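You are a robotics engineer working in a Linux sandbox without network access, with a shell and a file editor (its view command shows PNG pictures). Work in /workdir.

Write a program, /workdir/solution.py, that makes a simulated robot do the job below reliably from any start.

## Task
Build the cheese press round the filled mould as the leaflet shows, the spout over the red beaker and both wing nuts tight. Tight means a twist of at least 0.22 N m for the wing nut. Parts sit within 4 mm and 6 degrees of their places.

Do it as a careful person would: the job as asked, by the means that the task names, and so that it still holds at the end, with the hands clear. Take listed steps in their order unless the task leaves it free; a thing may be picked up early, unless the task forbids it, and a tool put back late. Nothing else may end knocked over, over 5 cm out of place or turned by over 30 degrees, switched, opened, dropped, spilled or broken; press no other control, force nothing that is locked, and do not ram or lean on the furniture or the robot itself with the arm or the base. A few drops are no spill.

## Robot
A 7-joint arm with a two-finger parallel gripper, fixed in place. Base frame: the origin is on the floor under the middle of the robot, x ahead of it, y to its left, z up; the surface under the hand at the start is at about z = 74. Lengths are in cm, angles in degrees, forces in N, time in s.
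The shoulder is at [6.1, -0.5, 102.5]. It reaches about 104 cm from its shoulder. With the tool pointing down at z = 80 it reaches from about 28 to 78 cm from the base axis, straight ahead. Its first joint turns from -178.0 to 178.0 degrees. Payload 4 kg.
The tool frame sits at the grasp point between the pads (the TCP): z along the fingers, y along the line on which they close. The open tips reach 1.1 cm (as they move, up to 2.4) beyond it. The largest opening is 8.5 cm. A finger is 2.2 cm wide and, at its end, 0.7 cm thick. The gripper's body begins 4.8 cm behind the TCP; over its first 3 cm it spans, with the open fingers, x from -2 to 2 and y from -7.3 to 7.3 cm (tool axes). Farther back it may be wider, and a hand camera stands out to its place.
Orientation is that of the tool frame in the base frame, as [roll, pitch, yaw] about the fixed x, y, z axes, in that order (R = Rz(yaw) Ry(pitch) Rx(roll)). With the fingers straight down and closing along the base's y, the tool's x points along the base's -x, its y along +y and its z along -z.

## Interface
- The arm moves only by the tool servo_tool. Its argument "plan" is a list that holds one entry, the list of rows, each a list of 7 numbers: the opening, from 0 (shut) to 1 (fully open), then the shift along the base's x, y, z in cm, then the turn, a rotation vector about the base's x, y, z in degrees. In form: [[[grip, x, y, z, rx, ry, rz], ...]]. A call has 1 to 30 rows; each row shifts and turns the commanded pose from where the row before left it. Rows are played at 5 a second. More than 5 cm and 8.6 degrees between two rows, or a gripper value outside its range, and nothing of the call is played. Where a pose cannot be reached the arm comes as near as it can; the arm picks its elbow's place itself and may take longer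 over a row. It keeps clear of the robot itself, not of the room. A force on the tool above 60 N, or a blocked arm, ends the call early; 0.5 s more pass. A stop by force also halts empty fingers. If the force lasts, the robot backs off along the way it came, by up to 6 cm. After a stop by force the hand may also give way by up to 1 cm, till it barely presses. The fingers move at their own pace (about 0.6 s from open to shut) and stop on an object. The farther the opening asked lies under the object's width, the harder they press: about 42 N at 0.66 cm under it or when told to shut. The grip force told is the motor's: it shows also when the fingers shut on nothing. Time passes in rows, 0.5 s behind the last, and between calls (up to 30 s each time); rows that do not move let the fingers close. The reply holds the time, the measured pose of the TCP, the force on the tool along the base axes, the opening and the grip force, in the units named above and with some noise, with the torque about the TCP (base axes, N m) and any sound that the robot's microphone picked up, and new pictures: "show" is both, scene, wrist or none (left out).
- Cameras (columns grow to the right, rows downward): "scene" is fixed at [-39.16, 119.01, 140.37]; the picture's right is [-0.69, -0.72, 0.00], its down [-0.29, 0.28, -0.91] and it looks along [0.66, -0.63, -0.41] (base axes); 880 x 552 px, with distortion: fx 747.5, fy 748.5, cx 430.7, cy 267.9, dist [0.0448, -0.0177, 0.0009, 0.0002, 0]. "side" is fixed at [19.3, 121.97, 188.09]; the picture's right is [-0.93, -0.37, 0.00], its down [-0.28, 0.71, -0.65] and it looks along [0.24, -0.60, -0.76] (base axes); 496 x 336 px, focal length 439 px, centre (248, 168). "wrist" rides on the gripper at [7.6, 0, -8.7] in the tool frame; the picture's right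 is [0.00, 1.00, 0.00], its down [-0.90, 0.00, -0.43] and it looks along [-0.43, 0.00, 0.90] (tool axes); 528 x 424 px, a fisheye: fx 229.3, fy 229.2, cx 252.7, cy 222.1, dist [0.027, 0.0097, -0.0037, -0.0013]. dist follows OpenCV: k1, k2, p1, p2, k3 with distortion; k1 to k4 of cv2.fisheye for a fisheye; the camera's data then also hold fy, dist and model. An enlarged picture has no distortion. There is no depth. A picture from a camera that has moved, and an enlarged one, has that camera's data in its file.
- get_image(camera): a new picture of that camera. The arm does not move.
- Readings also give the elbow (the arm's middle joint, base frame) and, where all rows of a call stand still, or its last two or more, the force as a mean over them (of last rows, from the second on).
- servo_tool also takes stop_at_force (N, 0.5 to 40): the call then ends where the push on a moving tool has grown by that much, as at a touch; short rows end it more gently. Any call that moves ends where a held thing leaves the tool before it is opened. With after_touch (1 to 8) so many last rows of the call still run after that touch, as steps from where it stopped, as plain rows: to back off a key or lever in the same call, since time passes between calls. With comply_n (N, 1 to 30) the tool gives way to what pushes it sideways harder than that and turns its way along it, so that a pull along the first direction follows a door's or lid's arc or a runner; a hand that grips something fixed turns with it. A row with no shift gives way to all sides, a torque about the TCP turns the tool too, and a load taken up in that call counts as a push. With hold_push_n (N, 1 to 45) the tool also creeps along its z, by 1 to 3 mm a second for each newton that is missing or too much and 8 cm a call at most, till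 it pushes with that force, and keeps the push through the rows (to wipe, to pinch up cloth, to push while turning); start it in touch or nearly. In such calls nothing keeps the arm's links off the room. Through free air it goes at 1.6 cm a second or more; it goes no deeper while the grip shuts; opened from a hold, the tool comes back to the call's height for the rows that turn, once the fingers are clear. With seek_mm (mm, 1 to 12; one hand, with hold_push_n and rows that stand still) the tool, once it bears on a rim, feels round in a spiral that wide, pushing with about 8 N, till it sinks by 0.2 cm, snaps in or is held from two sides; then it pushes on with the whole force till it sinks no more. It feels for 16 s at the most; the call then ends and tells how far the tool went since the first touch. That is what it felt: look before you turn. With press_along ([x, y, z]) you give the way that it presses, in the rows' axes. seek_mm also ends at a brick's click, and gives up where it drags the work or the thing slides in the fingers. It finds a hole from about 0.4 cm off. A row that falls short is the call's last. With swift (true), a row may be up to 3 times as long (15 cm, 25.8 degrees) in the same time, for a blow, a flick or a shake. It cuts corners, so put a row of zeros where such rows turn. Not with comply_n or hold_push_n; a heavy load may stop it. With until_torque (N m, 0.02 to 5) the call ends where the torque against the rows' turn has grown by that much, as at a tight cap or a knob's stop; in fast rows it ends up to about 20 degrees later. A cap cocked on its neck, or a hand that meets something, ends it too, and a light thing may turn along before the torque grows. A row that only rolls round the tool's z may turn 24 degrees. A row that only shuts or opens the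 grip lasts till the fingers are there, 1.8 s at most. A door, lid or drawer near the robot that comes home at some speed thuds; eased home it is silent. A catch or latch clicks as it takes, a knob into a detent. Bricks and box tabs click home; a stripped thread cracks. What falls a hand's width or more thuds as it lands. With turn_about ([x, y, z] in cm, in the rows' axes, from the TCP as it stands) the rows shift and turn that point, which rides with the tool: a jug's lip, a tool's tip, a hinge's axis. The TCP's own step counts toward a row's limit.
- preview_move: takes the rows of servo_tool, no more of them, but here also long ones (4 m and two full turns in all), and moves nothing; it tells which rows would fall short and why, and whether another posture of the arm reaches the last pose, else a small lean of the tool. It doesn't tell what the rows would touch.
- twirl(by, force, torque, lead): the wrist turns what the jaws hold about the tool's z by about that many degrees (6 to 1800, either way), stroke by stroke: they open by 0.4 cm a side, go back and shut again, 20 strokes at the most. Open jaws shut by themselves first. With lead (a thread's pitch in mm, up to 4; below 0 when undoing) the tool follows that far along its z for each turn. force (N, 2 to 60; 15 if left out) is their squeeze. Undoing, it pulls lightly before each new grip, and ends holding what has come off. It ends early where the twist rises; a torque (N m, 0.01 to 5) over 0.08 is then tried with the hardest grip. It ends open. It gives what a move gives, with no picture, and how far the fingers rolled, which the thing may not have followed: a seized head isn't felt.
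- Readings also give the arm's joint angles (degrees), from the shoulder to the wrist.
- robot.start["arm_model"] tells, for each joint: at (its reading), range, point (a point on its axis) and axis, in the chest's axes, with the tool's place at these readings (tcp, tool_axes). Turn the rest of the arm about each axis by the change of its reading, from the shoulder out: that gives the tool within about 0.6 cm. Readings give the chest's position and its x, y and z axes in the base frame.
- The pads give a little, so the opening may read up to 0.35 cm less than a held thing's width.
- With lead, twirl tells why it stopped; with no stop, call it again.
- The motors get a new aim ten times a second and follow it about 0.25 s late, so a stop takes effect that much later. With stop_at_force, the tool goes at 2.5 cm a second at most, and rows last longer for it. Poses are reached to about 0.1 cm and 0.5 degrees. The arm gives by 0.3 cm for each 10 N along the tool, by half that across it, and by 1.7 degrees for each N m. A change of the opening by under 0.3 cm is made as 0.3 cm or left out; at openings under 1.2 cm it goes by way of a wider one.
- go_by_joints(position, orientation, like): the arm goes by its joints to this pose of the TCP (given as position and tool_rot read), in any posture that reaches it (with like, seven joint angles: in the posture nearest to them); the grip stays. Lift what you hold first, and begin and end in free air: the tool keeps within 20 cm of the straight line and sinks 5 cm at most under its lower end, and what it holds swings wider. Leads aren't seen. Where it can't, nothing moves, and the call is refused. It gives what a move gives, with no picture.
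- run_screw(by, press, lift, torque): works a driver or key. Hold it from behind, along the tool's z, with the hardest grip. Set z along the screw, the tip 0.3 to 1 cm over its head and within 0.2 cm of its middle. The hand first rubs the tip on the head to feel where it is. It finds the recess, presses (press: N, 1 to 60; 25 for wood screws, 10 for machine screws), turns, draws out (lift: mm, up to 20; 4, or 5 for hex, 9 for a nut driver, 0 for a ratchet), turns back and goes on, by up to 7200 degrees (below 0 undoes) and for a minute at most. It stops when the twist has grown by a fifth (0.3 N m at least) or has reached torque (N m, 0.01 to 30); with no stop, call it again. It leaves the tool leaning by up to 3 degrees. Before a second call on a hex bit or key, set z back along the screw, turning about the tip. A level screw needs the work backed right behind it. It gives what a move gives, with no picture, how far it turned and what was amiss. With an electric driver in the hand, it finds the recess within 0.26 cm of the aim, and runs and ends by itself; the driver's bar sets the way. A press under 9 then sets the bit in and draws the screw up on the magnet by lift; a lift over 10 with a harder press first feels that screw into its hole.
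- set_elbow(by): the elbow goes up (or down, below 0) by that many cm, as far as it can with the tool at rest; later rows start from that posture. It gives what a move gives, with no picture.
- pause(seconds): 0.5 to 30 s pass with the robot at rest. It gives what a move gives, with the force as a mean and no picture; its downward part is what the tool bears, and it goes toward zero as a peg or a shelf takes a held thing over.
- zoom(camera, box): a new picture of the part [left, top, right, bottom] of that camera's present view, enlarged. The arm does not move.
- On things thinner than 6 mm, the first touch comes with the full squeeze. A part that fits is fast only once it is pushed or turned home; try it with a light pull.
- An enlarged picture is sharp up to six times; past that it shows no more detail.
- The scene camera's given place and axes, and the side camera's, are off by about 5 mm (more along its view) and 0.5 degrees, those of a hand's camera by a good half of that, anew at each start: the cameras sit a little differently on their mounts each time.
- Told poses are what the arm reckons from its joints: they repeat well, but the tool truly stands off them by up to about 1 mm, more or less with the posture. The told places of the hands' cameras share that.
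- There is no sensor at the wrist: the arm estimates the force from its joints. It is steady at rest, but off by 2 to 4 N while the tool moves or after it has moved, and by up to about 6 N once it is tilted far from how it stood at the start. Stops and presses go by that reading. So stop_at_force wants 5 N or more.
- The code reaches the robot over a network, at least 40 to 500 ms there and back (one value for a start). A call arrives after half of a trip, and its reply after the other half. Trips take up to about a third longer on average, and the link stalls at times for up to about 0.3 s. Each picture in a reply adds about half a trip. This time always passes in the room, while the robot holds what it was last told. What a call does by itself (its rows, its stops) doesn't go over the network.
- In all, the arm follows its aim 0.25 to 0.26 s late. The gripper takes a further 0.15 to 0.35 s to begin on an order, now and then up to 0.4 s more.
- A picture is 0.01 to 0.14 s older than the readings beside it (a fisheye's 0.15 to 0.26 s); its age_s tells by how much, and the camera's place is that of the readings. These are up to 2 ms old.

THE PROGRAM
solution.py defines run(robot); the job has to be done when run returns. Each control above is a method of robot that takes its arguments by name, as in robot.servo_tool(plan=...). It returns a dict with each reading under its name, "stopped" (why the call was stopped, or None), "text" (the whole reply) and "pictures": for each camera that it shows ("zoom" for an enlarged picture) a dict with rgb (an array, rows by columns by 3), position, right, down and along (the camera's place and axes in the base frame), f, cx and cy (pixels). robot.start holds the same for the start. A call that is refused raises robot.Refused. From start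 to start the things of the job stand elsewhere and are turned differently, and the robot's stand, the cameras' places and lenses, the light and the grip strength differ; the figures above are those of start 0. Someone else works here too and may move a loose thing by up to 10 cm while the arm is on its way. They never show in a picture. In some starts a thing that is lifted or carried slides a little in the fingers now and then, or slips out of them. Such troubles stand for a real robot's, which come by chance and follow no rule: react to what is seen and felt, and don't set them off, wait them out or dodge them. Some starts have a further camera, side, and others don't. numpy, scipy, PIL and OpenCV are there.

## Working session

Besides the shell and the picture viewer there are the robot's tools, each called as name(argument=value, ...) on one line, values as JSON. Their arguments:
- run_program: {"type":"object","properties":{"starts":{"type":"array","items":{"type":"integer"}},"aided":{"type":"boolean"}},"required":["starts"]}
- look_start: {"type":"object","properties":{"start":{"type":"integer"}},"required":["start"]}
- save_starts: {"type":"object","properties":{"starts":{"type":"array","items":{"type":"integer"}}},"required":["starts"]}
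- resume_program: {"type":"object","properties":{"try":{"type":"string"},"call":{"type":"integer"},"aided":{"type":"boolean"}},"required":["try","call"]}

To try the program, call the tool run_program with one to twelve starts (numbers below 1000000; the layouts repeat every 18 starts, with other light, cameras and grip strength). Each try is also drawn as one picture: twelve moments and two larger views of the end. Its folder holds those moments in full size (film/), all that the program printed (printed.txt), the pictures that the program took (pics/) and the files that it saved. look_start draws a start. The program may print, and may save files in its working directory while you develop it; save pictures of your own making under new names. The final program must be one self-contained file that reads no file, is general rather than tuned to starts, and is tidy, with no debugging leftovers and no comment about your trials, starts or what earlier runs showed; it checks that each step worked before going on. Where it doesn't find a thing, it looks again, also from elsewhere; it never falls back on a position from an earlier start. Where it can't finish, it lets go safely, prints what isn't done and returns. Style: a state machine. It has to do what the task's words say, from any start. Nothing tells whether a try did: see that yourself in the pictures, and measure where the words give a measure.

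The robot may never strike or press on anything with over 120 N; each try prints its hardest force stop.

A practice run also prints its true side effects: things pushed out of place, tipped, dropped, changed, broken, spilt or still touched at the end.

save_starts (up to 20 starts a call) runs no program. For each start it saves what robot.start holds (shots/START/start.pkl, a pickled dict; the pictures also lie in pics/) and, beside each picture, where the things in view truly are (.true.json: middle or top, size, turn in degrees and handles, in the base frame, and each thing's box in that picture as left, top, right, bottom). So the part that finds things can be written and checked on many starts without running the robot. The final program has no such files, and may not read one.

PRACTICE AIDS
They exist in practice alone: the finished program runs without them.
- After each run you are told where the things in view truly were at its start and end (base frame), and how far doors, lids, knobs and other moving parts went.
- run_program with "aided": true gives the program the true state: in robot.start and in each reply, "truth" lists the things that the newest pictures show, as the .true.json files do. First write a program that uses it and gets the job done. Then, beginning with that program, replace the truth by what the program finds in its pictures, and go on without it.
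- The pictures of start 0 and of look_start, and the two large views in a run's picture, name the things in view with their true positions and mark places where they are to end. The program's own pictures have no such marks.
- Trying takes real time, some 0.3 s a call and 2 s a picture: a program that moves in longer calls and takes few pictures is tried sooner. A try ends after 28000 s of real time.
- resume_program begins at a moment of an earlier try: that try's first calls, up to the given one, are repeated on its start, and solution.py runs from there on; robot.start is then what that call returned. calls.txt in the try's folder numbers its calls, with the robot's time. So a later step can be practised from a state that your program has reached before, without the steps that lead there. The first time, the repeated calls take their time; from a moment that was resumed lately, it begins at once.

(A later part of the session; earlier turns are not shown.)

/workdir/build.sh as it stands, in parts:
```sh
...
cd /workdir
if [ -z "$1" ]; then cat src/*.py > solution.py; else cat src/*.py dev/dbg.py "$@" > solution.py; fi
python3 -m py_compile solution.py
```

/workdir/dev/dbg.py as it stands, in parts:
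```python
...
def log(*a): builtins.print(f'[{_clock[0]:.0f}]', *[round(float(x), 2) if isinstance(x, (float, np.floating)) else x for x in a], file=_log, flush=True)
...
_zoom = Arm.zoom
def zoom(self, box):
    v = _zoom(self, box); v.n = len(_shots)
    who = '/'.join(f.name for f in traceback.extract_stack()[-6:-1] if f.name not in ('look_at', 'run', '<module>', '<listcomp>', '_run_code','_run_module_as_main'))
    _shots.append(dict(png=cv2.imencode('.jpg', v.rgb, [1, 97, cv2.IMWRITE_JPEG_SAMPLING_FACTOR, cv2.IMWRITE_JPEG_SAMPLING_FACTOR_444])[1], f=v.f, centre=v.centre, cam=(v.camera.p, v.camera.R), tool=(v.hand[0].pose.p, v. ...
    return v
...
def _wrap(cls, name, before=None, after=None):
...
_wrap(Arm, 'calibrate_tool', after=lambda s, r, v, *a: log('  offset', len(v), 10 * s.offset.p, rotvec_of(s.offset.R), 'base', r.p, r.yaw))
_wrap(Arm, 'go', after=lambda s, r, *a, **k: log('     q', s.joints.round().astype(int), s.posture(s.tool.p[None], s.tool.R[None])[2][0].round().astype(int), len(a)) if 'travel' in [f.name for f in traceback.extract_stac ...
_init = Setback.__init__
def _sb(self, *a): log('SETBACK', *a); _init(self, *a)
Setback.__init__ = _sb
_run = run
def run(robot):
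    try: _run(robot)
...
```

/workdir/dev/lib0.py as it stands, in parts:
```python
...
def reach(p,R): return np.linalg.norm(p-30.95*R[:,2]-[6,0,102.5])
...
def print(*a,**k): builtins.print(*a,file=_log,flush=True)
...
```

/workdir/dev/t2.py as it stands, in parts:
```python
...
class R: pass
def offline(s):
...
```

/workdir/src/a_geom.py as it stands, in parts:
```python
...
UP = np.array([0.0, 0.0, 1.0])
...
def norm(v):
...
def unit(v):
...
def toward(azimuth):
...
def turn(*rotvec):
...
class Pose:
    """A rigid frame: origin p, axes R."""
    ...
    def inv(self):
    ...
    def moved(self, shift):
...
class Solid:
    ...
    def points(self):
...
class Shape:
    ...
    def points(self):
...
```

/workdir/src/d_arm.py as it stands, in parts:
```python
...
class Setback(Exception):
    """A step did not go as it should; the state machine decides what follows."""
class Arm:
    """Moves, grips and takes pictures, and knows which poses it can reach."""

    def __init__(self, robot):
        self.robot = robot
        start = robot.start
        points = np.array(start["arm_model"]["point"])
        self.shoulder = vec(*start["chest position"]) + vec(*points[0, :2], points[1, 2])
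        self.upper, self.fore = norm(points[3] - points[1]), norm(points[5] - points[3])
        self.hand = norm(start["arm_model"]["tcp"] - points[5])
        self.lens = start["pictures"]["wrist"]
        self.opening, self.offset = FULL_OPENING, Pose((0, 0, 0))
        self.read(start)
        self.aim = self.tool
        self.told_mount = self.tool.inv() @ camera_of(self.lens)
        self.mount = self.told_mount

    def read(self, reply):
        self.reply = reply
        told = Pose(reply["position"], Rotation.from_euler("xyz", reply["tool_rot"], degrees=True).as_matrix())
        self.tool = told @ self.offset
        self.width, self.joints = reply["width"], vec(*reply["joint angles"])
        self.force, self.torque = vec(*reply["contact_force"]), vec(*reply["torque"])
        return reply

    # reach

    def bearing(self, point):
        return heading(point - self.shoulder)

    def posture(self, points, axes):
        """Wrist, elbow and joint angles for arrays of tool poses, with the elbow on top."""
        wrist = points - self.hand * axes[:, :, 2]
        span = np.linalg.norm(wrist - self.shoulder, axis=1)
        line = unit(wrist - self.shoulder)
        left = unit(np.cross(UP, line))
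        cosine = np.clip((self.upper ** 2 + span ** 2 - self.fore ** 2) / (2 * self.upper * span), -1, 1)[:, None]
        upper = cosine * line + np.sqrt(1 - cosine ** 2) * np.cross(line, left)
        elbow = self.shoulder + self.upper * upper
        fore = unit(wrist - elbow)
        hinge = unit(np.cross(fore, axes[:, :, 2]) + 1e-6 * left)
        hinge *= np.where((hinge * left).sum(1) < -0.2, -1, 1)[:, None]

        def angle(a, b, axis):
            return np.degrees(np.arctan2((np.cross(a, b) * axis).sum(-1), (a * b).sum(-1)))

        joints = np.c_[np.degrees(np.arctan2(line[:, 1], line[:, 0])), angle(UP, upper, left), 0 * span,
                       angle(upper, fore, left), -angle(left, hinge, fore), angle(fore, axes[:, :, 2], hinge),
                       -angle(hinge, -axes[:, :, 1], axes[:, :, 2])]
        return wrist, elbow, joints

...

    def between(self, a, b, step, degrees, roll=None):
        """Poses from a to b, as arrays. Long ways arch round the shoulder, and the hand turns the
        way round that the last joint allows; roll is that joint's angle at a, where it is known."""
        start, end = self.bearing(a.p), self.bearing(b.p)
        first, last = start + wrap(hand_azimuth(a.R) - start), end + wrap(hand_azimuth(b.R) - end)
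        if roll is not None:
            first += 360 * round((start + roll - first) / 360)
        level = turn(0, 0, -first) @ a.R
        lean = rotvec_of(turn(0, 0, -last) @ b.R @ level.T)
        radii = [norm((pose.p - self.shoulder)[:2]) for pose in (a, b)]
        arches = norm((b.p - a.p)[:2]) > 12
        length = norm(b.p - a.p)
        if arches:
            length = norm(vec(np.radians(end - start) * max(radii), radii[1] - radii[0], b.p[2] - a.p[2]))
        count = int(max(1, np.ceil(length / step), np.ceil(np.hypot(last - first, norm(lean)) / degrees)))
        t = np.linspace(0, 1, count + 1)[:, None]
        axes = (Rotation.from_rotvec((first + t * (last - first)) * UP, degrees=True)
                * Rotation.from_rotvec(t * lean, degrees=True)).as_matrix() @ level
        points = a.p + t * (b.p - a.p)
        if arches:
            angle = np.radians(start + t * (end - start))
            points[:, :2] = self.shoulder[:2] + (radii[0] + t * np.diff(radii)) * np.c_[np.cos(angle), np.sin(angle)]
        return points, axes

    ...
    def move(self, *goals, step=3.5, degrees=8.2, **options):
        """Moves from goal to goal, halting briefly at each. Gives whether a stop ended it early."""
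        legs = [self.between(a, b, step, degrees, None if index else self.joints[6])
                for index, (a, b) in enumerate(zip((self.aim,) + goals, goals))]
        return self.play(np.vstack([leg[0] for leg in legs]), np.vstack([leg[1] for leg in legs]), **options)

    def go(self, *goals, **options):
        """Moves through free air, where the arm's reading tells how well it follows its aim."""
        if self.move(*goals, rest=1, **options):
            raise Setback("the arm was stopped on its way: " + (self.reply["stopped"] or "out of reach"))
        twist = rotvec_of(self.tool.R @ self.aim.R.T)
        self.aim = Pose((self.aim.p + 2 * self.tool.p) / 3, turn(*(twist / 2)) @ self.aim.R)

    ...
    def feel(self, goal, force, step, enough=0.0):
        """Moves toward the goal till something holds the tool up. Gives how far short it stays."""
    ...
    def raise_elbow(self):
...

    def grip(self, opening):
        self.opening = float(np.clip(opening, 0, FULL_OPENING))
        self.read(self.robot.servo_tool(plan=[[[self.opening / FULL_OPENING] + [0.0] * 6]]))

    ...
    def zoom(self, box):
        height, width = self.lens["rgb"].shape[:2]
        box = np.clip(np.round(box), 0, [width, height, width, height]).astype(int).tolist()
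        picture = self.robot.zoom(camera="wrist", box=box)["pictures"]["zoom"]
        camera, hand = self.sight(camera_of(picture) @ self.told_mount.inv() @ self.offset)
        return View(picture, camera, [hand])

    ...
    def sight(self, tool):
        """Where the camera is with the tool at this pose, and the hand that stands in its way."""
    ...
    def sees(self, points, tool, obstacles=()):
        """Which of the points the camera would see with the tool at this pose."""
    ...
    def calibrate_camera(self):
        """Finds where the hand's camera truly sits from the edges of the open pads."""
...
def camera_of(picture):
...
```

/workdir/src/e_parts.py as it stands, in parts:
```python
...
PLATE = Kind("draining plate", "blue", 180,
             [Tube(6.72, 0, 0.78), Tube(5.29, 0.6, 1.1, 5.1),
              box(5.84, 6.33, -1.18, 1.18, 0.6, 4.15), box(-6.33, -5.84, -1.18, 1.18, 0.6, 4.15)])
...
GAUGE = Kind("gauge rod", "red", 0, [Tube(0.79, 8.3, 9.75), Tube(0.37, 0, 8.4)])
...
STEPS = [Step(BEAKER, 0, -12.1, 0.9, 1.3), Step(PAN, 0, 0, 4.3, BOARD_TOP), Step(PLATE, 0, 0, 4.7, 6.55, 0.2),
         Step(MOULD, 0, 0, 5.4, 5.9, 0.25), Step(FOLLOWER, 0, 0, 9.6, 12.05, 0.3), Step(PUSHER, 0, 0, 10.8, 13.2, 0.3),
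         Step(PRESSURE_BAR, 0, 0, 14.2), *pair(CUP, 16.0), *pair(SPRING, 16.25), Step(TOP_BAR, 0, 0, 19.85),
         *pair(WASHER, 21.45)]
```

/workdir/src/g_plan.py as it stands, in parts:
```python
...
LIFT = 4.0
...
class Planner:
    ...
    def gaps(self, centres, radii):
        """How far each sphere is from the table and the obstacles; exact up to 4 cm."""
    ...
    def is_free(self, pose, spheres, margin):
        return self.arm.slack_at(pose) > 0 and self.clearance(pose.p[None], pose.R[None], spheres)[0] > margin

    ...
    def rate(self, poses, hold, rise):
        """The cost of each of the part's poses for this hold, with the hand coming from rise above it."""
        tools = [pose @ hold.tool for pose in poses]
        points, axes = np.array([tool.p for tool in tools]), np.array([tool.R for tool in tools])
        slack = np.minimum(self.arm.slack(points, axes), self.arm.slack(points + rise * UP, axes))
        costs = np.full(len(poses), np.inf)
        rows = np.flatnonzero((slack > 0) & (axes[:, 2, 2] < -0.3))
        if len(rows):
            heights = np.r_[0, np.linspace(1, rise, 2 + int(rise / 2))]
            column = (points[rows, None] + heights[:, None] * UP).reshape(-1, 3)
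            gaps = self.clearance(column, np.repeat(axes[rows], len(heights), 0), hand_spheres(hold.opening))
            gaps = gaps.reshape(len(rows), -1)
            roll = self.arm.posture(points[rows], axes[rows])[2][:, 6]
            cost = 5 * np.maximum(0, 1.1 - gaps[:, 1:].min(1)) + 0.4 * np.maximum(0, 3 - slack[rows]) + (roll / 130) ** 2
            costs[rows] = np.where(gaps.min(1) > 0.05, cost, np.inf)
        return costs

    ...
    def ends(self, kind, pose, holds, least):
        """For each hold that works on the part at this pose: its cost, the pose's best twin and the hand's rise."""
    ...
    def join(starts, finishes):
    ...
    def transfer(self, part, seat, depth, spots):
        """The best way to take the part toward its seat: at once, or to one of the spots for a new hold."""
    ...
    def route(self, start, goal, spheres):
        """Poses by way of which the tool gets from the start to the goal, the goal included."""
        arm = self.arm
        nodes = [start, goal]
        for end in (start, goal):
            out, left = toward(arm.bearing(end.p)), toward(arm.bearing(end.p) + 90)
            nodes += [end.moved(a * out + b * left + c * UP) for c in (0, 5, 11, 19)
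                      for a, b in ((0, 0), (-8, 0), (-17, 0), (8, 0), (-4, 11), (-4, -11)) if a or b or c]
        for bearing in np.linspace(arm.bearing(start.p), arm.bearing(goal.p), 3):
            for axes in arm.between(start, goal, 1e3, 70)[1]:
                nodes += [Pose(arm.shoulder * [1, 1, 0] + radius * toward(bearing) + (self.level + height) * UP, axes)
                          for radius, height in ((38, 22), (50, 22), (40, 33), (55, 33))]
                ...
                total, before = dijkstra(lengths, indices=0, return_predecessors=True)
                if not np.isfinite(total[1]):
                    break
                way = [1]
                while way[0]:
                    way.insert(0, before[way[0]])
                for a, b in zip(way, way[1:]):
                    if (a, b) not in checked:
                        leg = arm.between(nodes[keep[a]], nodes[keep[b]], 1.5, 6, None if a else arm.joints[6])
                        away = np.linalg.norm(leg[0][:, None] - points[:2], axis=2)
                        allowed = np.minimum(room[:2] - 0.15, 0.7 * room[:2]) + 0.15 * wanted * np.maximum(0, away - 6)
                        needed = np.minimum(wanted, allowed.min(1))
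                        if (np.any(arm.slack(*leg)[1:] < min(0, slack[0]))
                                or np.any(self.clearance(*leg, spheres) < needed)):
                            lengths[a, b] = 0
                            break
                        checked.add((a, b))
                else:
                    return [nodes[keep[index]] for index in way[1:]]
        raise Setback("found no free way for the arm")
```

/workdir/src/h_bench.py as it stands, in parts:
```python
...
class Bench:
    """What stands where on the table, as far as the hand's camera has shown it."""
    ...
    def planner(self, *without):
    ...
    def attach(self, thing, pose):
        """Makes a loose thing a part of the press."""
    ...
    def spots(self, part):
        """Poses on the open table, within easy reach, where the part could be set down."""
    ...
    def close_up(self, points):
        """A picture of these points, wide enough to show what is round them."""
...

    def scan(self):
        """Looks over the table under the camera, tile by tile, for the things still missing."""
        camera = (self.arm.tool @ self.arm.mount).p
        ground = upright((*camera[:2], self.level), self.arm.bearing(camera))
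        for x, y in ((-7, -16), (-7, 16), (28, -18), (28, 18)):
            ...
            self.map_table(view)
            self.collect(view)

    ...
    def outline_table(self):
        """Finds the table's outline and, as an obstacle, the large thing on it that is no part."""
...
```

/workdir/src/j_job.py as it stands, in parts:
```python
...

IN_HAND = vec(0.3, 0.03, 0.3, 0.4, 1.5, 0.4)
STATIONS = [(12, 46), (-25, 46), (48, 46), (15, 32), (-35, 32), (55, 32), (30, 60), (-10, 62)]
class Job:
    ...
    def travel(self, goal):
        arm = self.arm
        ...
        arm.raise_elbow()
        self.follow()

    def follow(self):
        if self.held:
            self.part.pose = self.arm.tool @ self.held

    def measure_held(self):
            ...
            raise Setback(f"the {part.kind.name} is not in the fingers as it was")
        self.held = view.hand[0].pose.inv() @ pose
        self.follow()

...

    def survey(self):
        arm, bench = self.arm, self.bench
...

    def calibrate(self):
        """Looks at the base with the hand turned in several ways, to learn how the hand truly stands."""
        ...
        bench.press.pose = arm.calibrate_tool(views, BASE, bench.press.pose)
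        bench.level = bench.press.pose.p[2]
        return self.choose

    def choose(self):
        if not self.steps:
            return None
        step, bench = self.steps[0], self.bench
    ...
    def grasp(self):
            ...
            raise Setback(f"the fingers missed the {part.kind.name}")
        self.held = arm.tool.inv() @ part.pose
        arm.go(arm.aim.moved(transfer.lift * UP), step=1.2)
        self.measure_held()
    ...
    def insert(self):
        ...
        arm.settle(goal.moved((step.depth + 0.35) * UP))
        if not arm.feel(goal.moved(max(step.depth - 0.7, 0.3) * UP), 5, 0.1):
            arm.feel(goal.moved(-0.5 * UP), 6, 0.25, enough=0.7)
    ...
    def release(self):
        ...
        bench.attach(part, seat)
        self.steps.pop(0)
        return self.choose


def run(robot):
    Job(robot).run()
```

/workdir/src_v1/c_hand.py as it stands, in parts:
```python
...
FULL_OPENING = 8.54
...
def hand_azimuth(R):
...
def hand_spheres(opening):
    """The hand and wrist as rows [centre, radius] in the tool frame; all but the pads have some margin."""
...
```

View /workdir/v/a.png

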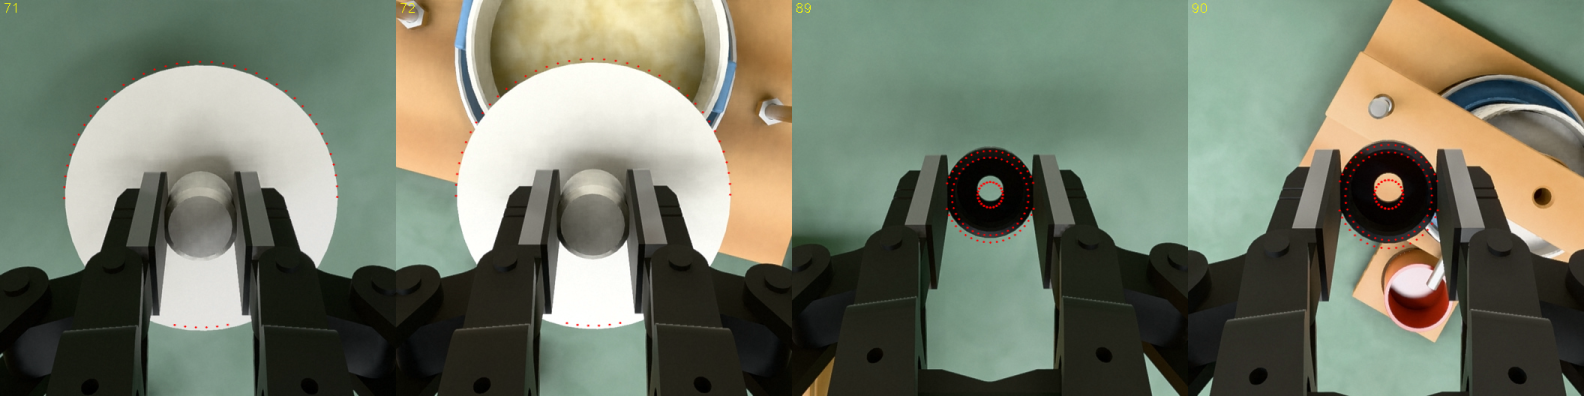

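```bash
cd /workdir; python3 - <<'E'
p='src/d_arm.py'; s=open(p).read()
a=s.index('    def posture('); b=s.index('    def between(')
s=s[:a]+'''    def posture(self, points, axes, bend=1):
        """Wrist, elbow and joint angles for arrays of tool poses, with the elbow on top.

        The wrist can be bent either way for the same pose: bend is the sign of the sixth joint."""
        wrist = points - self.hand * axes[:, :, 2]
        span = np.linalg.norm(wrist - self.shoulder, axis=1)
        line = unit(wrist - self.shoulder)
        left = unit(np.cross(UP, line))
        cosine = np.clip((self.upper ** 2 + span ** 2 - self.fore ** 2) / (2 * self.upper * span), -1, 1)[:, None]
        upper = cosine * line + np.sqrt(1 - cosine ** 2) * np.cross(line, left)
        elbow = self.shoulder + self.upper * upper
        fore = unit(wrist - elbow)
        hinge = bend * unit(np.cross(fore, axes[:, :, 2]) + 1e-6 * left)

        def angle(a, b, axis):
            return np.degrees(np.arctan2((np.cross(a, b) * axis).sum(-1), (a * b).sum(-1)))

        joints = np.c_[np.degrees(np.arctan2(line[:, 1], line[:, 0])), angle(UP, upper, left), 0 * span,
                       angle(upper, fore, left), -angle(left, hinge, fore), angle(fore, axes[:, :, 2], hinge),
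                       -angle(hinge, -axes[:, :, 1], axes[:, :, 2])]
        return wrist, elbow, joints

    def joints_at(self, pose, bend):
        return self.posture(pose.p[None], pose.R[None], bend)[2][0]

    def bend(self):
        """The way in which the wrist is bent now."""
        return min((1, -1), key=lambda bend: norm((self.joints - self.joints_at(self.tool, bend))[4:]))

    def slack(self, points, axes, bend=1):
        """How far each tool pose is inside the arm's limits, in about cm; below 0 it is out of reach."""
        wrist, _, joints = self.posture(points, axes, bend)
        span = np.linalg.norm(wrist - self.shoulder, axis=1)
        return np.min([self.upper + self.fore - 0.7 - span, span - 26.5,
                       ([140, 113, 155] - abs(joints[:, 4:])).min(1) / 4], axis=0)

    def slack_at(self, pose, bend=1):
        return float(self.slack(pose.p[None], pose.R[None], bend)[0])

'''+s[b:]
s=s.replace('''        legs = [self.between(a, b, step, degrees, None if index else self.joints[6])
                for index''','''        legs = [self.between(a, b, step, degrees, None if index else self.roll())
                for index''')
s=s.replace('''    def between(''','''    def roll(self):
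        """About how far the last joint has turned the hand from the arm's bearing, where it tells."""
        return self.joints[6] if abs(self.joints[4]) < 90 else None

    def between(''')
s=s.replace('roll is that joint\'s angle at a, where it is known','roll is that joint\'s angle at a, if known')
s=s.replace('rest=1, **options):\n            raise','rest=2, **options):\n            raise')
s=s.replace('''    def grip(self''','''    def rebend(self, goal, bend):
        """Goes by the joints to a pose high over the table, with the wrist bent as it will be at the goal."""
        joints = self.joints_at(goal, bend)
        out, left = toward(joints[0]), toward(joints[0] + 90)
        axes = turn(*left * (105 - joints[1] - joints[3])) @ goal.R
        joints[[1, 3]] = 8, 97
        wrist = self.shoulder + self.upper * turn(*left * 8) @ UP + self.fore * turn(*left * 15) @ out
        self.read(self.robot.go_by_joints(position=(wrist + self.hand * axes[:, 2]).tolist(), like=joints.tolist(),
                                          orientation=Rotation.from_matrix(axes).as_euler("xyz", degrees=True).tolist()))
        self.aim = self.tool

    def pause(self, seconds):
        self.read(self.robot.pause(seconds=seconds))

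    def grip(self''')
s=s.replace('''        camera, hand = self.sight(camera_of(picture) @ self.told_mount.inv() @ self.offset)
''','''        self.tool = camera_of(picture) @ self.told_mount.inv() @ self.offset
        camera, hand = self.sight(self.tool)
''')
open(p,'w').write(s)

p='src/g_plan.py'; s=open(p).read()
s=s.replace('''        return self.arm.slack_at(pose) > 0 and self''','''        reached = max(self.arm.slack_at(pose, bend) for bend in (1, -1)) > 0
        return reached and self''')
s=s.replace('''        slack = np.minimum(self.arm.slack(points, axes), self.arm.slack(points + rise * UP, axes))
''','''        usual, reverse = (np.minimum(self.arm.slack(points, axes, bend), self.arm.slack(points + rise * UP, axes, bend))
                          for bend in (1, -1))
        slack = np.where(usual > 0, usual, reverse)
''')
s=s.replace('''            roll = self.arm.posture(points[rows], axes[rows])[2][:, 6]
            cost = 5 * np.maximum(0, 1.1 - gaps[:, 1:].min(1)) + 0.4 * np.maximum(0, 3 - slack[rows]) + (roll / 130) ** 2
''','''            _, _, _, _, twist, bend, roll = self.arm.posture(points[rows], axes[rows])[2].T
            cost = (5 * np.maximum(0, 1.1 - gaps[:, 1:].min(1)) + 0.4 * np.maximum(0, 3 - slack[rows])
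                    + (roll / 130) ** 2 + (twist / 130) ** 2 + 0.08 * np.maximum(0, 30 - bend))
''')
s=s.replace('''        """Poses by way of which the tool gets from the start to the goal, the goal included."""
        arm = self.arm
''','''        """Poses by way of which the tool gets to the goal, the goal included, with the wrist bent as it is."""
        arm, bend = self.arm, self.arm.bend()
''')
s=s.replace('arm.slack(points, axes)\n        for wanted','arm.slack(points, axes, bend)\n        for wanted')
s=s.replace('None if a else arm.joints[6])','None if a else arm.roll())')
s=s.replace('''                        if (np.any(arm.slack(*leg)[1:] < min(0, slack[0]))
''','''                        twists = np.diff(arm.posture(*leg, bend)[2][:, 4])
                        if (np.any(arm.slack(*leg, bend)[1:] < min(0, slack[0])) or np.any(abs(twists) > 25)
''')
s=s.replace('''        raise Setback("found no free way for the arm")''','''        return None''')
open(p,'w').write(s)

p='src/h_bench.py'; s=open(p).read()
s=s.replace('''    def scan(self):''','''    def forget(self):
        """Takes all loose things as missing, so that they are sought anew."""
        self.missing += [thing.kind for thing in self.loose if thing.kind is not GAUGE]
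        self.loose = []

    def scan(self):''')
open(p,'w').write(s)

p='src/j_job.py'; s=open(p).read()
a=s.index('    def __init__(self, robot):'); b=s.index('    def follow(')
s=s[:a]+'''    def __init__(self, robot):
        self.arm = Arm(robot)
        self.bench = Bench(self.arm)
        self.steps = list(STEPS)
        self.part = self.transfer = self.held = self.shift = None
        self.setbacks, self.calibrated = [], False

    def run(self):
        state = self.start
        while state:
            try:
                state = state()
            except (Setback, self.arm.robot.Refused) as setback:
                self.setbacks.append(str(setback))
                if state == self.give_up:
                    return
                state = self.recover if len(self.setbacks) <= PATIENCE else self.give_up

    # helpers

    def spheres(self):
        spheres = hand_spheres(round(self.arm.width, 1))
        if self.held:
            carried = self.part.kind.spheres
            spheres = np.vstack([spheres, np.c_[self.held @ carried[:, :3], carried[:, 3]]])
        return spheres

    def route(self, goal):
        return self.bench.planner(self.held and self.part).route(self.arm.aim, goal, self.spheres())

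    def travel(self, goal):
        """Takes the hand to the goal by a free way, bending the wrist anew if it has to."""
        arm = self.arm
        bend = 1 if arm.slack_at(goal) > 0 else -1
        strained = max(abs(arm.joints[[4, 6]])) > 168
        way = None if strained or (arm.bend() != bend and not self.held) else self.route(goal)
        if not way:
            self.rise()
            arm.rebend(goal, bend)
            way = self.route(goal)
        if not way:
            raise Setback("found no free way for the arm")
        arm.go(*way)
        arm.raise_elbow()
        self.follow()

    def rise(self):
        """Takes the hand well over everything, drawing it in as far as its reach demands."""
        arm = self.arm
        inward, height = -toward(arm.bearing(arm.aim.p)), max(0, self.bench.level + 33 - arm.aim.p[2])
        radius = norm((arm.aim.p - arm.shoulder)[:2])
        goal = arm.aim.moved(height * UP + max(0, radius - 56) * inward)
        if norm(goal.p - arm.aim.p) > 1:
            arm.move(*(self.route(goal) or [arm.aim.moved(height * UP), goal]), rest=1, stop_at_force=15)
        if arm.tool.p[2] < self.bench.level + 25:
            raise Setback("the arm does not get clear of the table")

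'''+s[b:]
s=s.replace('''        self.follow()
        part, arm = self.part, self.arm
        view = self.bench.close_up(part.points[arm.sees(part.points, arm.tool)])
''','''        self.follow()
        part, arm = self.part, self.arm
        view = self.bench.close_up(part.points[arm.sees(part.points, arm.tool)])
        self.follow()
''').replace('self.held = view.hand[0].pose.inv() @ pose','self.held = arm.tool.inv() @ pose')
a=s.index('    def survey(self):'); b=s.index('    def calibrate(self):')
s=s[:a]+'''    def start(self):
        arm, bench = self.arm, self.bench
        arm.grip(FULL_OPENING)
        arm.go(Pose((*arm.tool.p[:2], max(arm.tool.p[2], bench.level + 33)), arm.tool.R))
        for station in STATIONS:
            arm.go(bench.station(*station))
            if arm.calibrate_camera():
                break
        return self.survey

    def survey(self):
        """Looks over the table, station by station, till all loose things are found."""
        arm, bench = self.arm, self.bench
        arm.grip(FULL_OPENING)
        for index, station in enumerate(STATIONS):
            self.travel(bench.station(*station))
            if not index:
                bench.forget()
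            bench.scan()
            if not bench.missing and (index >= 2 or self.calibrated):
                break
        if not bench.press:
            raise Setback("did not find the base")
        if self.calibrated:
            return self.choose
        bench.outline_table()
        return self.calibrate

'''+s[b:]
s=s.replace('''        bench.level = bench.press.pose.p[2]
''','''        bench.level, self.calibrated = bench.press.pose.p[2], True
''')
s=s.replace('self.held = arm.tool.inv() @ part.pose\n        arm.go(','self.held, self.grip_width = hold.tool.inv(), arm.width\n        arm.go(').replace('self.held = self.shift = None','self.held = self.grip_width = self.shift = None')
a=s.index('        if not arm.feel(goal.moved(max('); b=s.index('        self.follow()\n        if self.part.pose.p[2] <')
s=s[:a]+'''        if not arm.feel(goal.moved(max(step.depth - 0.7, 0) * UP), 5, 0.1) and step.depth > 0.7:
            arm.feel(goal, 6, 0.25, enough=0.2)
'''+s[b:]
s=s.replace('''        self.steps.pop(0)
        return self.choose
''','''        self.steps.pop(0)
        self.setbacks = []
        return self.choose

    def recover(self):
        """Goes on with the part if it is still in the hand, and else looks over the table again."""
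        arm = self.arm
        arm.pause(0.5)
        if self.held and abs(arm.width - self.grip_width) < 0.25:
            return self.carry if self.transfer.final else self.set_down
        self.held = None
        if arm.width < 7 and self.transfer:
            arm.grip(self.transfer.hold.opening)
        arm.move(arm.aim.moved(LIFT * UP), step=1.2)
        return self.survey

    def give_up(self):
        print("Not done:", ", ".join(step.kind.name for step in self.steps), "-", self.setbacks[-1])
''')
s=s.replace('IN_HAND = ','PATIENCE = 7\nIN_HAND = ')
open(p,'w').write(s)
p='dev/dbg.py'; s=open(p).read()
s=s.replace("s.posture(s.tool.p[None], s.tool.R[None])[2][0].round().astype(int)","s.joints_at(s.tool, s.bend()).round().astype(int)")
s=s.replace("_init = Setback","_wrap(Arm, 'rebend', after=lambda s, r, *a: log('  REBEND', s.joints.round(), s.tool.p, s.reply['stopped']))\n_init = Setback")
s=s.replace("    v = _zoom(self, box); v.n = len(_shots)\n","    t0 = self.tool; v = _zoom(self, box); v.n = len(_shots)\n    if norm(t0.p - self.tool.p) > .06: log('    creep', v.n, 10 * (self.tool.p - t0.p))\n")
s=s.replace("_run = run\n","_wrap(Job, 'recover', before=lambda s: log('RECOVER', s.setbacks[-1][:150]))\n_run = run\n")
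open(p,'w').write(s)
E
./build.sh dev/none.py; python3 dev/t2.py 11 4 & python3 dev/t2.py 2 8; wait
```

```text
11 18s bear 8.8/60 v-8,-0,0 | pann 1.4/26 v-4,4,0 | draining plate X | moud 0.0/2 v0,0,0 | folr 0.0/18 v-5,0,0 | pusr 0.3/10 v-5,0,3 | prer 2.6/18 v-0,4,0 | sprp 0.8/26 v-3,0,0 | sprp 1.3/26 v-3,-0,0 | sprg 0.4/26 v-2,0,0 | sprg 1.1/26 v-2,-0,0 | topr 2.7/18 v-0,4,0 | wasr 0.2/26 v-2,0,0 | wasr 0.5/18 v-2,-0,0
2 24s bear 3.1/42 v-5,-5,0 | pann 1.5/26 v-2,0,0 | drae 6.8/50 v-5,0,0 | moud 0.0/2 v-2,2,3 | folr 0.2/26 v-4,-4,0 | pusr 0.9/10 v-5,0,3 | prer 2.2/10 v0,4,0 | sprp 0.3/26 v-3,0,0 | sprp 0.5/26 v-2,0,0 | sprg 1.3/26 v-2,-0,0 | sprg 1.7/18 v-2,0,0 | topr 0.4/10 v0,4,0 | wasr 1.0/26 v-2,-0,0 | wasr 1.1/18 v-2,0,0
4 23s bear 5.3/42 v-5,5,0 | pann 2.0/10 v-3,-3,3 | drae 8.4/42 v-5,-0,0 | moud 0.0/2 v-2,-2,3 | folr 0.0/18 v-5,-0,0 | pusr 0.9/10 v-5,-0,3 | prer 4.2/10 v-5,5,7 | sprp 0.7/26 v-3,-0,0 | sprp 1.8/18 v-2,0,0 | sprg 0.9/26 v-2,0,0 | sprg 1.4/26 v-2,-0,0 | topr 0.4/10 v0,4,0 | wasr 1.0/18 v-2,0,0 | wasr 1.6/18 v-2,0,0
8 24s bear 1.3/18 v-5,-5,0 | pann 0.4/10 v-0,4,3 | drae 7.8/42 v-5,0,0 | moud 0.0/2 v-2,-2,3 | folr 0.2/10 v-5,0,0 | pusr 0.2/18 v-5,-0,0 | prer 9.7/2 v0,8,7 | sprp 1.3/18 v-2,-0,0 | sprp 2.9/26 v-3,0,0 | sprg 3.0/34 v-2,0,0 | sprg 3.9/34 v-2,0,0 | topr 0.9/10 v0,4,0 | wasr 1.3/18 v-2,-0,0 | wasr 2.4/26 v-2,0,0
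```

```bash
cd /workdir
cat > dev/t7.py <<'E'
exec(open('/workdir/dev/t2.py').read().split("if __name__")[0])
j=offline(11); b=j.bench
for st in STEPS[:2]:
    t=[t for t in b.loose if t.kind is st.kind][0]; b.attach(t,b.press.pose@Pose(st.place))
t=[t for t in b.loose if t.kind is PLATE][0]; P=b.planner(t); st=STEPS[2]
print(t.pose.p,t.pose.yaw,b.press.pose.p,b.press.pose.yaw)
def show(d): print([(round(hand_azimuth(h.tool.R)),round(np.degrees(np.arcsin(h.tool.R[2,0]))),round(v[0],1)) for h,v in d.items()])
a=P.ends(PLATE,t.pose,PLATE.holds,4); f=P.ends(PLATE,b.press.pose@Pose(st.place),PLATE.holds,st.depth+1.2); show(a); show(f)
for s in b.spots(t):
    print(s.p,round(s.yaw),len(P.ends(PLATE,s,a,4)),len(P.ends(PLATE,s,f,4)),end=' | ')
E
python3 dev/t7.py
```

```text
[60.1 73.7 74. ] -100.0 [70.44 25.26 74.  ] -86.0
[(0, -30, np.float64(2.2)), (0, 64, np.float64(1.8)), (0, 68, np.float64(2.0)), (180, 34, np.float64(0.6)), (180, 42, np.float64(0.4)), (180, 50, np.float64(0.8)), (180, 56, np.float64(1.6)), (180, 60, np.float64(3.1))]
[(-90, 42, np.float64(5.5)), (-90, 50, np.float64(3.4)), (-90, 56, np.float64(4.4)), (-90, 60, np.float64(3.5)), (-90, 64, np.float64(3.6)), (-90, 68, np.float64(3.7)), (90, 42, np.float64(6.8)), (90, 50, np.float64(4.3)), (90, 56, np.float64(4.0)), (90, 60, np.float64(4.1)), (90, 64, np.float64(4.2)), (90, 68, np.float64(4.2)), (180, -30, np.float64(5.3)), (180, -22, np.float64(0.6)), (180, 68, np.float64(6.1))]
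```

run_program(starts=[13,2,4,0])

```text
start 13: the program ran to its end; ended at 253 s after 181 calls; force stops 0; side effects: cp grid is still touched; picture: runs/012_start13/film.png
truly, at the start (base frame, cm): cheese press base middle [60.6, 14.9, 85.6], turned -92.0 degrees; whey beaker middle [61.5, 57.8, 75.8], turned 20.0 degrees; whey pan middle [62.5, 41.9, 75.1], turned -99.0 degrees; draining plate middle [44.2, 62.9, 76.1], turned -72.0 degrees; filled cheese mould middle [43.2, 45.3, 77.3], turned -110.0 degrees; cheese follower middle [73.7, -32.2, 75.8], turned -170.0 degrees; pusher block middle [41.9, 16.1, 75.7], turned -169.0 degrees; pressure bar middle [58.0, -3.7, 74.9], turned 1.0 degrees; top bar middle [50.1, -12.0, 74.8], turned -5.0 degrees; gauge rod middle [54.2, -21.1, 79.4], turned -93.0 degrees; spring cup middle [39.0, 4.4, 74.6], turned -92.0 degrees; press spring middle [64.2, -23.7, 75.8], turned 165.0 degrees; thick washer middle [39.7, -20.2, 74.4], turned -10.0 degrees; spring cup middle [77.3, -5.0, 74.6], turned -159.0 degrees; press spring middle [54.6, -32.8, 75.8], turned 68.0 degrees; thick washer middle [48.1, -37.5, 74.4], turned 10.0 degrees
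truly, at the end (base frame, cm): cheese press base middle [60.6, 14.9, 85.6], turned -92.0 degrees; whey beaker middle [52.1, 15.0, 76.7], turned -46.0 degrees; whey pan middle [62.6, 14.7, 79.4], turned -91.0 degrees; draining plate middle [39.6, 41.1, 105.1], turned -72.0 degrees; filled cheese mould middle [43.2, 45.3, 77.3], turned -110.0 degrees; cheese follower middle [73.7, -32.2, 75.8], turned -170.0 degrees; pusher block middle [41.9, 16.1, 75.7], turned -169.0 degrees; pressure bar middle [58.0, -3.7, 74.9], turned 1.0 degrees; top bar middle [50.1, -12.0, 74.8], turned -5.0 degrees; gauge rod middle [54.2, -21.1, 79.4], turned -93.0 degrees; spring cup middle [39.0, 4.4, 74.6], turned -92.0 degrees; press spring middle [64.2, -23.7, 75.8], turned 165.0 degrees; thick washer middle [39.7, -20.2, 74.4], turned -10.0 degrees; spring cup middle [77.3, -5.0, 74.6], turned -159.0 degrees; press spring middle [54.6, -32.8, 75.8], turned 68.0 degrees; thick washer middle [48.1, -37.5, 74.4], turned 10.0 degrees
Not done: draining plate, mould, follower, pusher, pressure bar, spring cup, spring cup, spring, spring, top bar, washer, washer - it found no way there; nothing moved

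start 2: the program ran to its end; ended at 604 s after 402 calls; force stops 0; side effects: none; picture: runs/012_start2/film.png
truly, at the start (base frame, cm): cheese press base middle [68.6, 19.6, 85.6], turned -173.0 degrees; whey beaker middle [67.9, 67.8, 75.8], turned 55.0 degrees; whey pan middle [72.5, 50.1, 75.1], turned -64.0 degrees; draining plate middle [48.8, 64.2, 76.1], turned -135.0 degrees; filled cheese mould middle [49.9, 43.3, 77.3], turned -32.0 degrees; cheese follower middle [88.3, -12.4, 75.8], turned 0.0 degrees; pusher block middle [48.1, 6.9, 75.7], turned 90.0 degrees; pressure bar middle [59.8, 0.4, 74.9], turned 0.0 degrees; top bar middle [59.0, -5.5, 74.8], turned -1.0 degrees; gauge rod middle [58.5, -17.8, 79.4], turned -93.0 degrees; spring cup middle [72.8, -29.2, 74.6], turned 165.0 degrees; press spring middle [41.1, -5.0, 75.8], turned -86.0 degrees; thick washer middle [57.5, -11.6, 74.4], turned -42.0 degrees; spring cup middle [77.2, -12.7, 74.6], turned 158.0 degrees; press spring middle [48.3, -13.3, 75.8], turned -48.0 degrees; thick washer middle [50.2, -21.3, 74.4], turned 138.0 degrees
truly, at the end (base frame, cm): cheese press base middle [68.6, 19.6, 85.6], turned -173.0 degrees; whey beaker middle [67.5, 28.0, 76.7], turned -59.0 degrees; whey pan middle [68.7, 17.6, 79.4], turned -174.0 degrees; draining plate middle [68.8, 15.7, 80.8], turned -174.0 degrees; filled cheese mould middle [68.9, 15.7, 82.7], turned -58.0 degrees; cheese follower middle [68.8, 15.7, 85.4], turned 49.0 degrees; pusher block middle [68.8, 15.6, 86.5], turned 6.0 degrees; pressure bar middle [69.1, 15.8, 89.1], turned 7.0 degrees; top bar middle [69.0, 15.8, 94.7], turned 7.0 degrees; gauge rod middle [58.5, -17.8, 79.4],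 turned -93.0 degrees; spring cup middle [59.1, 14.6, 90.6], turned -143.0 degrees; press spring middle [59.0, 14.6, 92.1], turned 35.0 degrees; thick washer middle [78.9, 16.9, 95.9], turned 29.0 degrees; spring cup middle [78.9, 17.0, 90.6], turned 153.0 degrees; press spring middle [78.9, 17.0, 92.1], turned -97.0 degrees; thick washer middle [59.0, 14.6, 95.9], turned 116.0 degrees

start 4: the program ran to its end; ended at 199 s after 117 calls; force stops 0; side effects: cp beaker is still touched; picture: runs/012_start4/film.png
truly, at the start (base frame, cm): cheese press base middle [58.7, 24.5, 85.6], turned -88.0 degrees; whey beaker middle [67.4, 71.5, 75.8], turned 54.0 degrees; whey pan middle [68.1, 53.4, 75.1], turned 132.0 degrees; draining plate middle [45.5, 69.2, 76.1], turned 40.0 degrees; filled cheese mould middle [43.1, 49.5, 77.3], turned -87.0 degrees; cheese follower middle [71.8, -17.4, 75.8], turned 171.0 degrees; pusher block middle [40.6, 24.3, 75.7], turned -121.0 degrees; pressure bar middle [56.1, 6.6, 74.9], turned 1.0 degrees; top bar middle [62.2, -1.9, 74.8], turned -4.0 degrees; gauge rod middle [53.4, -14.3, 79.4], turned -77.0 degrees; spring cup middle [38.1, -13.9, 74.6], turned 160.0 degrees; press spring middle [63.6, -8.1, 75.8], turned -50.0 degrees; thick washer middle [48.1, -26.1, 74.4], turned 155.0 degrees; spring cup middle [62.6, -29.2, 74.6], turned -167.0 degrees; press spring middle [41.2, -22.8, 75.8], turned 147.0 degrees; thick washer middle [37.2, 12.1, 74.4], turned 71.0 degrees
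truly, at the end (base frame, cm): cheese press base middle [58.7, 24.5, 85.6], turned -88.0 degrees; whey beaker middle [46.1, 30.5, 104.3], turned -2.0 degrees; whey pan middle [68.1, 53.4, 75.1], turned 132.0 degrees; draining plate middle [45.5, 69.2, 76.1], turned 40.0 degrees; filled cheese mould middle [43.1, 49.5, 77.3], turned -87.0 degrees; cheese follower middle [71.8, -17.4, 75.8], turned 171.0 degrees; pusher block middle [40.6, 24.3, 75.7], turned -121.0 degrees; pressure bar middle [56.1, 6.6, 74.9], turned 1.0 degrees; top bar middle [62.2, -1.9, 74.8], turned -4.0 degrees; gauge rod middle [53.4, -14.3, 79.4], turned -77.0 degrees; spring cup middle [38.1, -13.9, 74.6], turned 160.0 degrees; press spring middle [63.6, -8.1, 75.8], turned -50.0 degrees; thick washer middle [48.1, -26.1, 74.4], turned 155.0 degrees; spring cup middle [62.6, -29.2, 74.6], turned -167.0 degrees; press spring middle [41.2, -22.8, 75.8], turned 147.0 degrees; thick washer middle [37.2, 12.1, 74.4], turned 71.0 degrees
Not done: beaker, pan, draining plate, mould, follower, pusher, pressure bar, spring cup, spring cup, spring, spring, top bar, washer, washer - it found no way there; nothing moved

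start 0: the program ran to its end; ended at 116 s after 77 calls; force stops 0; side effects: cp beaker is still touched; picture: runs/012_start0/film.png
truly, at the start (base frame, cm): cheese press base middle [60.7, 25.0, 85.6], turned -90.0 degrees; whey beaker middle [69.4, 65.6, 75.8], turned 132.0 degrees; whey pan middle [66.9, 49.0, 75.1], turned -101.0 degrees; draining plate middle [48.8, 71.6, 76.1], turned 101.0 degrees; filled cheese mould middle [47.0, 49.7, 77.3], turned -81.0 degrees; cheese follower middle [76.9, -19.0, 75.8], turned 71.0 degrees; pusher block middle [44.0, 37.8, 75.7], turned -153.0 degrees; pressure bar middle [70.8, 5.7, 74.9], turned 3.0 degrees; top bar middle [62.7, -0.7, 74.8], turned 0.0 degrees; gauge rod middle [64.2, -10.9, 79.4], turned -57.0 degrees; spring cup middle [52.1, -27.1, 74.6], turned 26.0 degrees; press spring middle [78.3, -1.4, 75.8], turned 45.0 degrees; thick washer middle [48.6, 6.5, 74.4], turned 59.0 degrees; spring cup middle [42.0, 0.5, 74.6], turned 151.0 degrees; press spring middle [54.2, -12.3, 75.8], turned 55.0 degrees; thick washer middle [41.7, 15.7, 74.4], turned 171.0 degrees
truly, at the end (base frame, cm): cheese press base middle [60.7, 25.0, 85.6], turned -90.0 degrees; whey beaker middle [45.2, 40.8, 105.4], turned 132.0 degrees; whey pan middle [66.9, 49.0, 75.1], turned -101.0 degrees; draining plate middle [48.8, 71.6, 76.1], turned 101.0 degrees; filled cheese mould middle [47.0, 49.7, 77.3], turned -81.0 degrees; cheese follower middle [76.9, -19.0, 75.8], turned 71.0 degrees; pusher block middle [44.0, 37.8, 75.7], turned -153.0 degrees; pressure bar middle [70.8, 5.7, 74.9], turned 3.0 degrees; top bar middle [62.7, -0.7, 74.8], turned 0.0 degrees; gauge rod middle [64.2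, -10.9, 79.4], turned -57.0 degrees; spring cup middle [52.1, -27.1, 74.6], turned 26.0 degrees; press spring middle [78.3, -1.4, 75.8], turned 45.0 degrees; thick washer middle [48.6, 6.5, 74.4], turned 59.0 degrees; spring cup middle [42.0, 0.5, 74.6], turned 151.0 degrees; press spring middle [54.2, -12.3, 75.8], turned 55.0 degrees; thick washer middle [41.7, 15.7, 74.4], turned 171.0 degrees
Not done: beaker, pan, draining plate, mould, follower, pusher, pressure bar, spring cup, spring cup, spring, spring, top bar, washer, washer - it found no way there; nothing moved
```

```bash
cd /workdir
for s in 13 4 0; do echo "--- $s"; grep -a "  q \|==\|REBEND\|SETBACK\|STOP\|RECOVER\|offset" runs/012_start$s/log.txt | sed -n '/offset/,$p' | head -14 | cut -c1-150; done; echo; grep -a "creep\|REBEND\|SETBACK" runs/012_start2/log.txt | cut -c1-100 | head -20; grep -a -i "go_by_joints" runs/*/calls.txt | head -5
```

```text
--- 13
[70]   offset 6 [ 0.03 -0.88  0.73] [0.01 0.   0.06] base [64.35 14.65 74.01] -91.88
[70] == beaker cost 1.8 tilt 18 az 48->-17 [-0.23  0.    3.34]
[78]      q [ 51  70  25  32 -27  62  10] [46 70  0 31 -1 61  2] 2
[93]      q [ 65  43  43 113 -34  24 -20] [ 36  37   0 112  37  25 -86] 2
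[96]      q [ 51  40  37 114 -34  20 -10] [ 26  36   0 113  37  21 -77] 1
[103] == pan cost 0.7 tilt 18 az 51->58 [-3.13 -6.33  3.36]
[111]      q [ 46  53  14  70 -22  41  27] [39 53  0 70 -6 40 16] 2
[127]      q [ 12  35   2 106 -30  30  72] [ 11  35   0 106 -29  30  71] 3
[130]      q [ 14  38   4  98 -30  34  71] [ 11  38   0  98 -26  33  67] 1
[139] == draining plate cost 3.9 tilt -22 az -71->88 [5.66 0.   4.25]
[147]      q [  64   70   35   36  -55   72 -110] [  55   69    0   34  -20   65 -120] 2
[156] SETBACK the fingers missed the draining plate
[156] RECOVER the fingers missed the draining plate
[167]      q [ 58   3  50 102  -5  52   5] [ 12   3   0 100   0  51   0] 1
--- 4
[44]   offset 6 [ 0.59 -0.41  1.05] [ 0.04 -0.    0.03] base [62.3  24.76 73.92] -87.78
[44] == beaker cost 5.2 tilt 42 az 46->-13 [-0.88  0.    3.92]
[52]      q [ 54  80  24  20 -24  40   0] [50 80  0 18  5 40 -7] 2
[65]      q [100  59  59 117 -30  11 -48] [ 62  44   0 116 -98 -41  30] 2
[83] RECOVER it found no way there; nothing moved
[87]      q [  75   45   18  116   75   29 -146] [  62   44    0  116   82   41 -150] 1
[99] RECOVER it found no way there; nothing moved
[103]      q [  75   45   18  116   75   30 -146] [  62   44    0  116   82   41 -150] 1
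[116] RECOVER it found no way there; nothing moved
[120]      q [  74   45   18  116   75   30 -146] [  62   44    0  116   82   41 -150] 1
[132] RECOVER it found no way there; nothing moved
[136]      q [  75   45   18  116   75   30 -145] [  62   44    0  116   82   41 -150] 1
[149] RECOVER it found no way there; nothing moved
[153]      q [  75   45   18  116   75   30 -145] [  62   44    0  116   82   41 -150] 1
--- 0
[62]   offset 6 [0.43 0.32 0.96] [ 0.03  0.12 -0.  ] base [64.47 25.13 74.02] -89.96
[62] == beaker cost 4.0 tilt 42 az 45->0 [-0.54  0.    3.32]
[70]      q [ 50  73  14  36 -21  30   9] [46 73  0 36  1 29 -1] 2
[100] RECOVER it found no way there; nothing moved
[101] RECOVER it found no way there; nothing moved
[104] RECOVER it found no way there; nothing moved
[106] RECOVER it found no way there; nothing moved
[108] RECOVER it found no way there; nothing moved
[110] RECOVER it found no way there; nothing moved
[113] RECOVER it found no way there; nothing moved

[8]     creep 0 [-1.34 -1.01 -0.52]
[11]     creep 2 [-1.35 -1.03 -0.51]
[23]     creep 20 [-1.38 -0.28 -0.62]
[29]     creep 25 [-0.72 -1.56 -0.7 ]
[34]     creep 32 [-1.56 -1.21 -0.66]
[40]     creep 33 [-1.96 -0.17 -0.43]
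[43]     creep 34 [-0.78  0.66 -0.18]
[48]     creep 35 [-1.34 -0.92 -0.08]
[50]     creep 36 [-0.41 -1.25 -0.63]
[53]     creep 37 [ 0.25 -0.59 -0.38]
[60]     creep 38 [-1.08 -1.61 -0.95]
[70]     creep 39 [-1.24 -1.71 -0.85]
[75]     creep 40 [-1.44  0.25 -1.13]
[87]     creep 43 [-1.29  0.56 -0.94]
[96]     creep 44 [-0.55 -1.14 -0.8 ]
[103]     creep 45 [-0.89 -1.76 -0.73]
[108]     creep 46 [-1.66  0.11 -0.38]
[119]     creep 49 [-1.56 -0.12 -0.56]
[126]     creep 50 [ 0.32 -0.71 -1.  ]
[135]     creep 51 [ 0.3  -0.91 -0.85]
runs/003_start0/calls.txt:1 9.0 s go_by_joints
```

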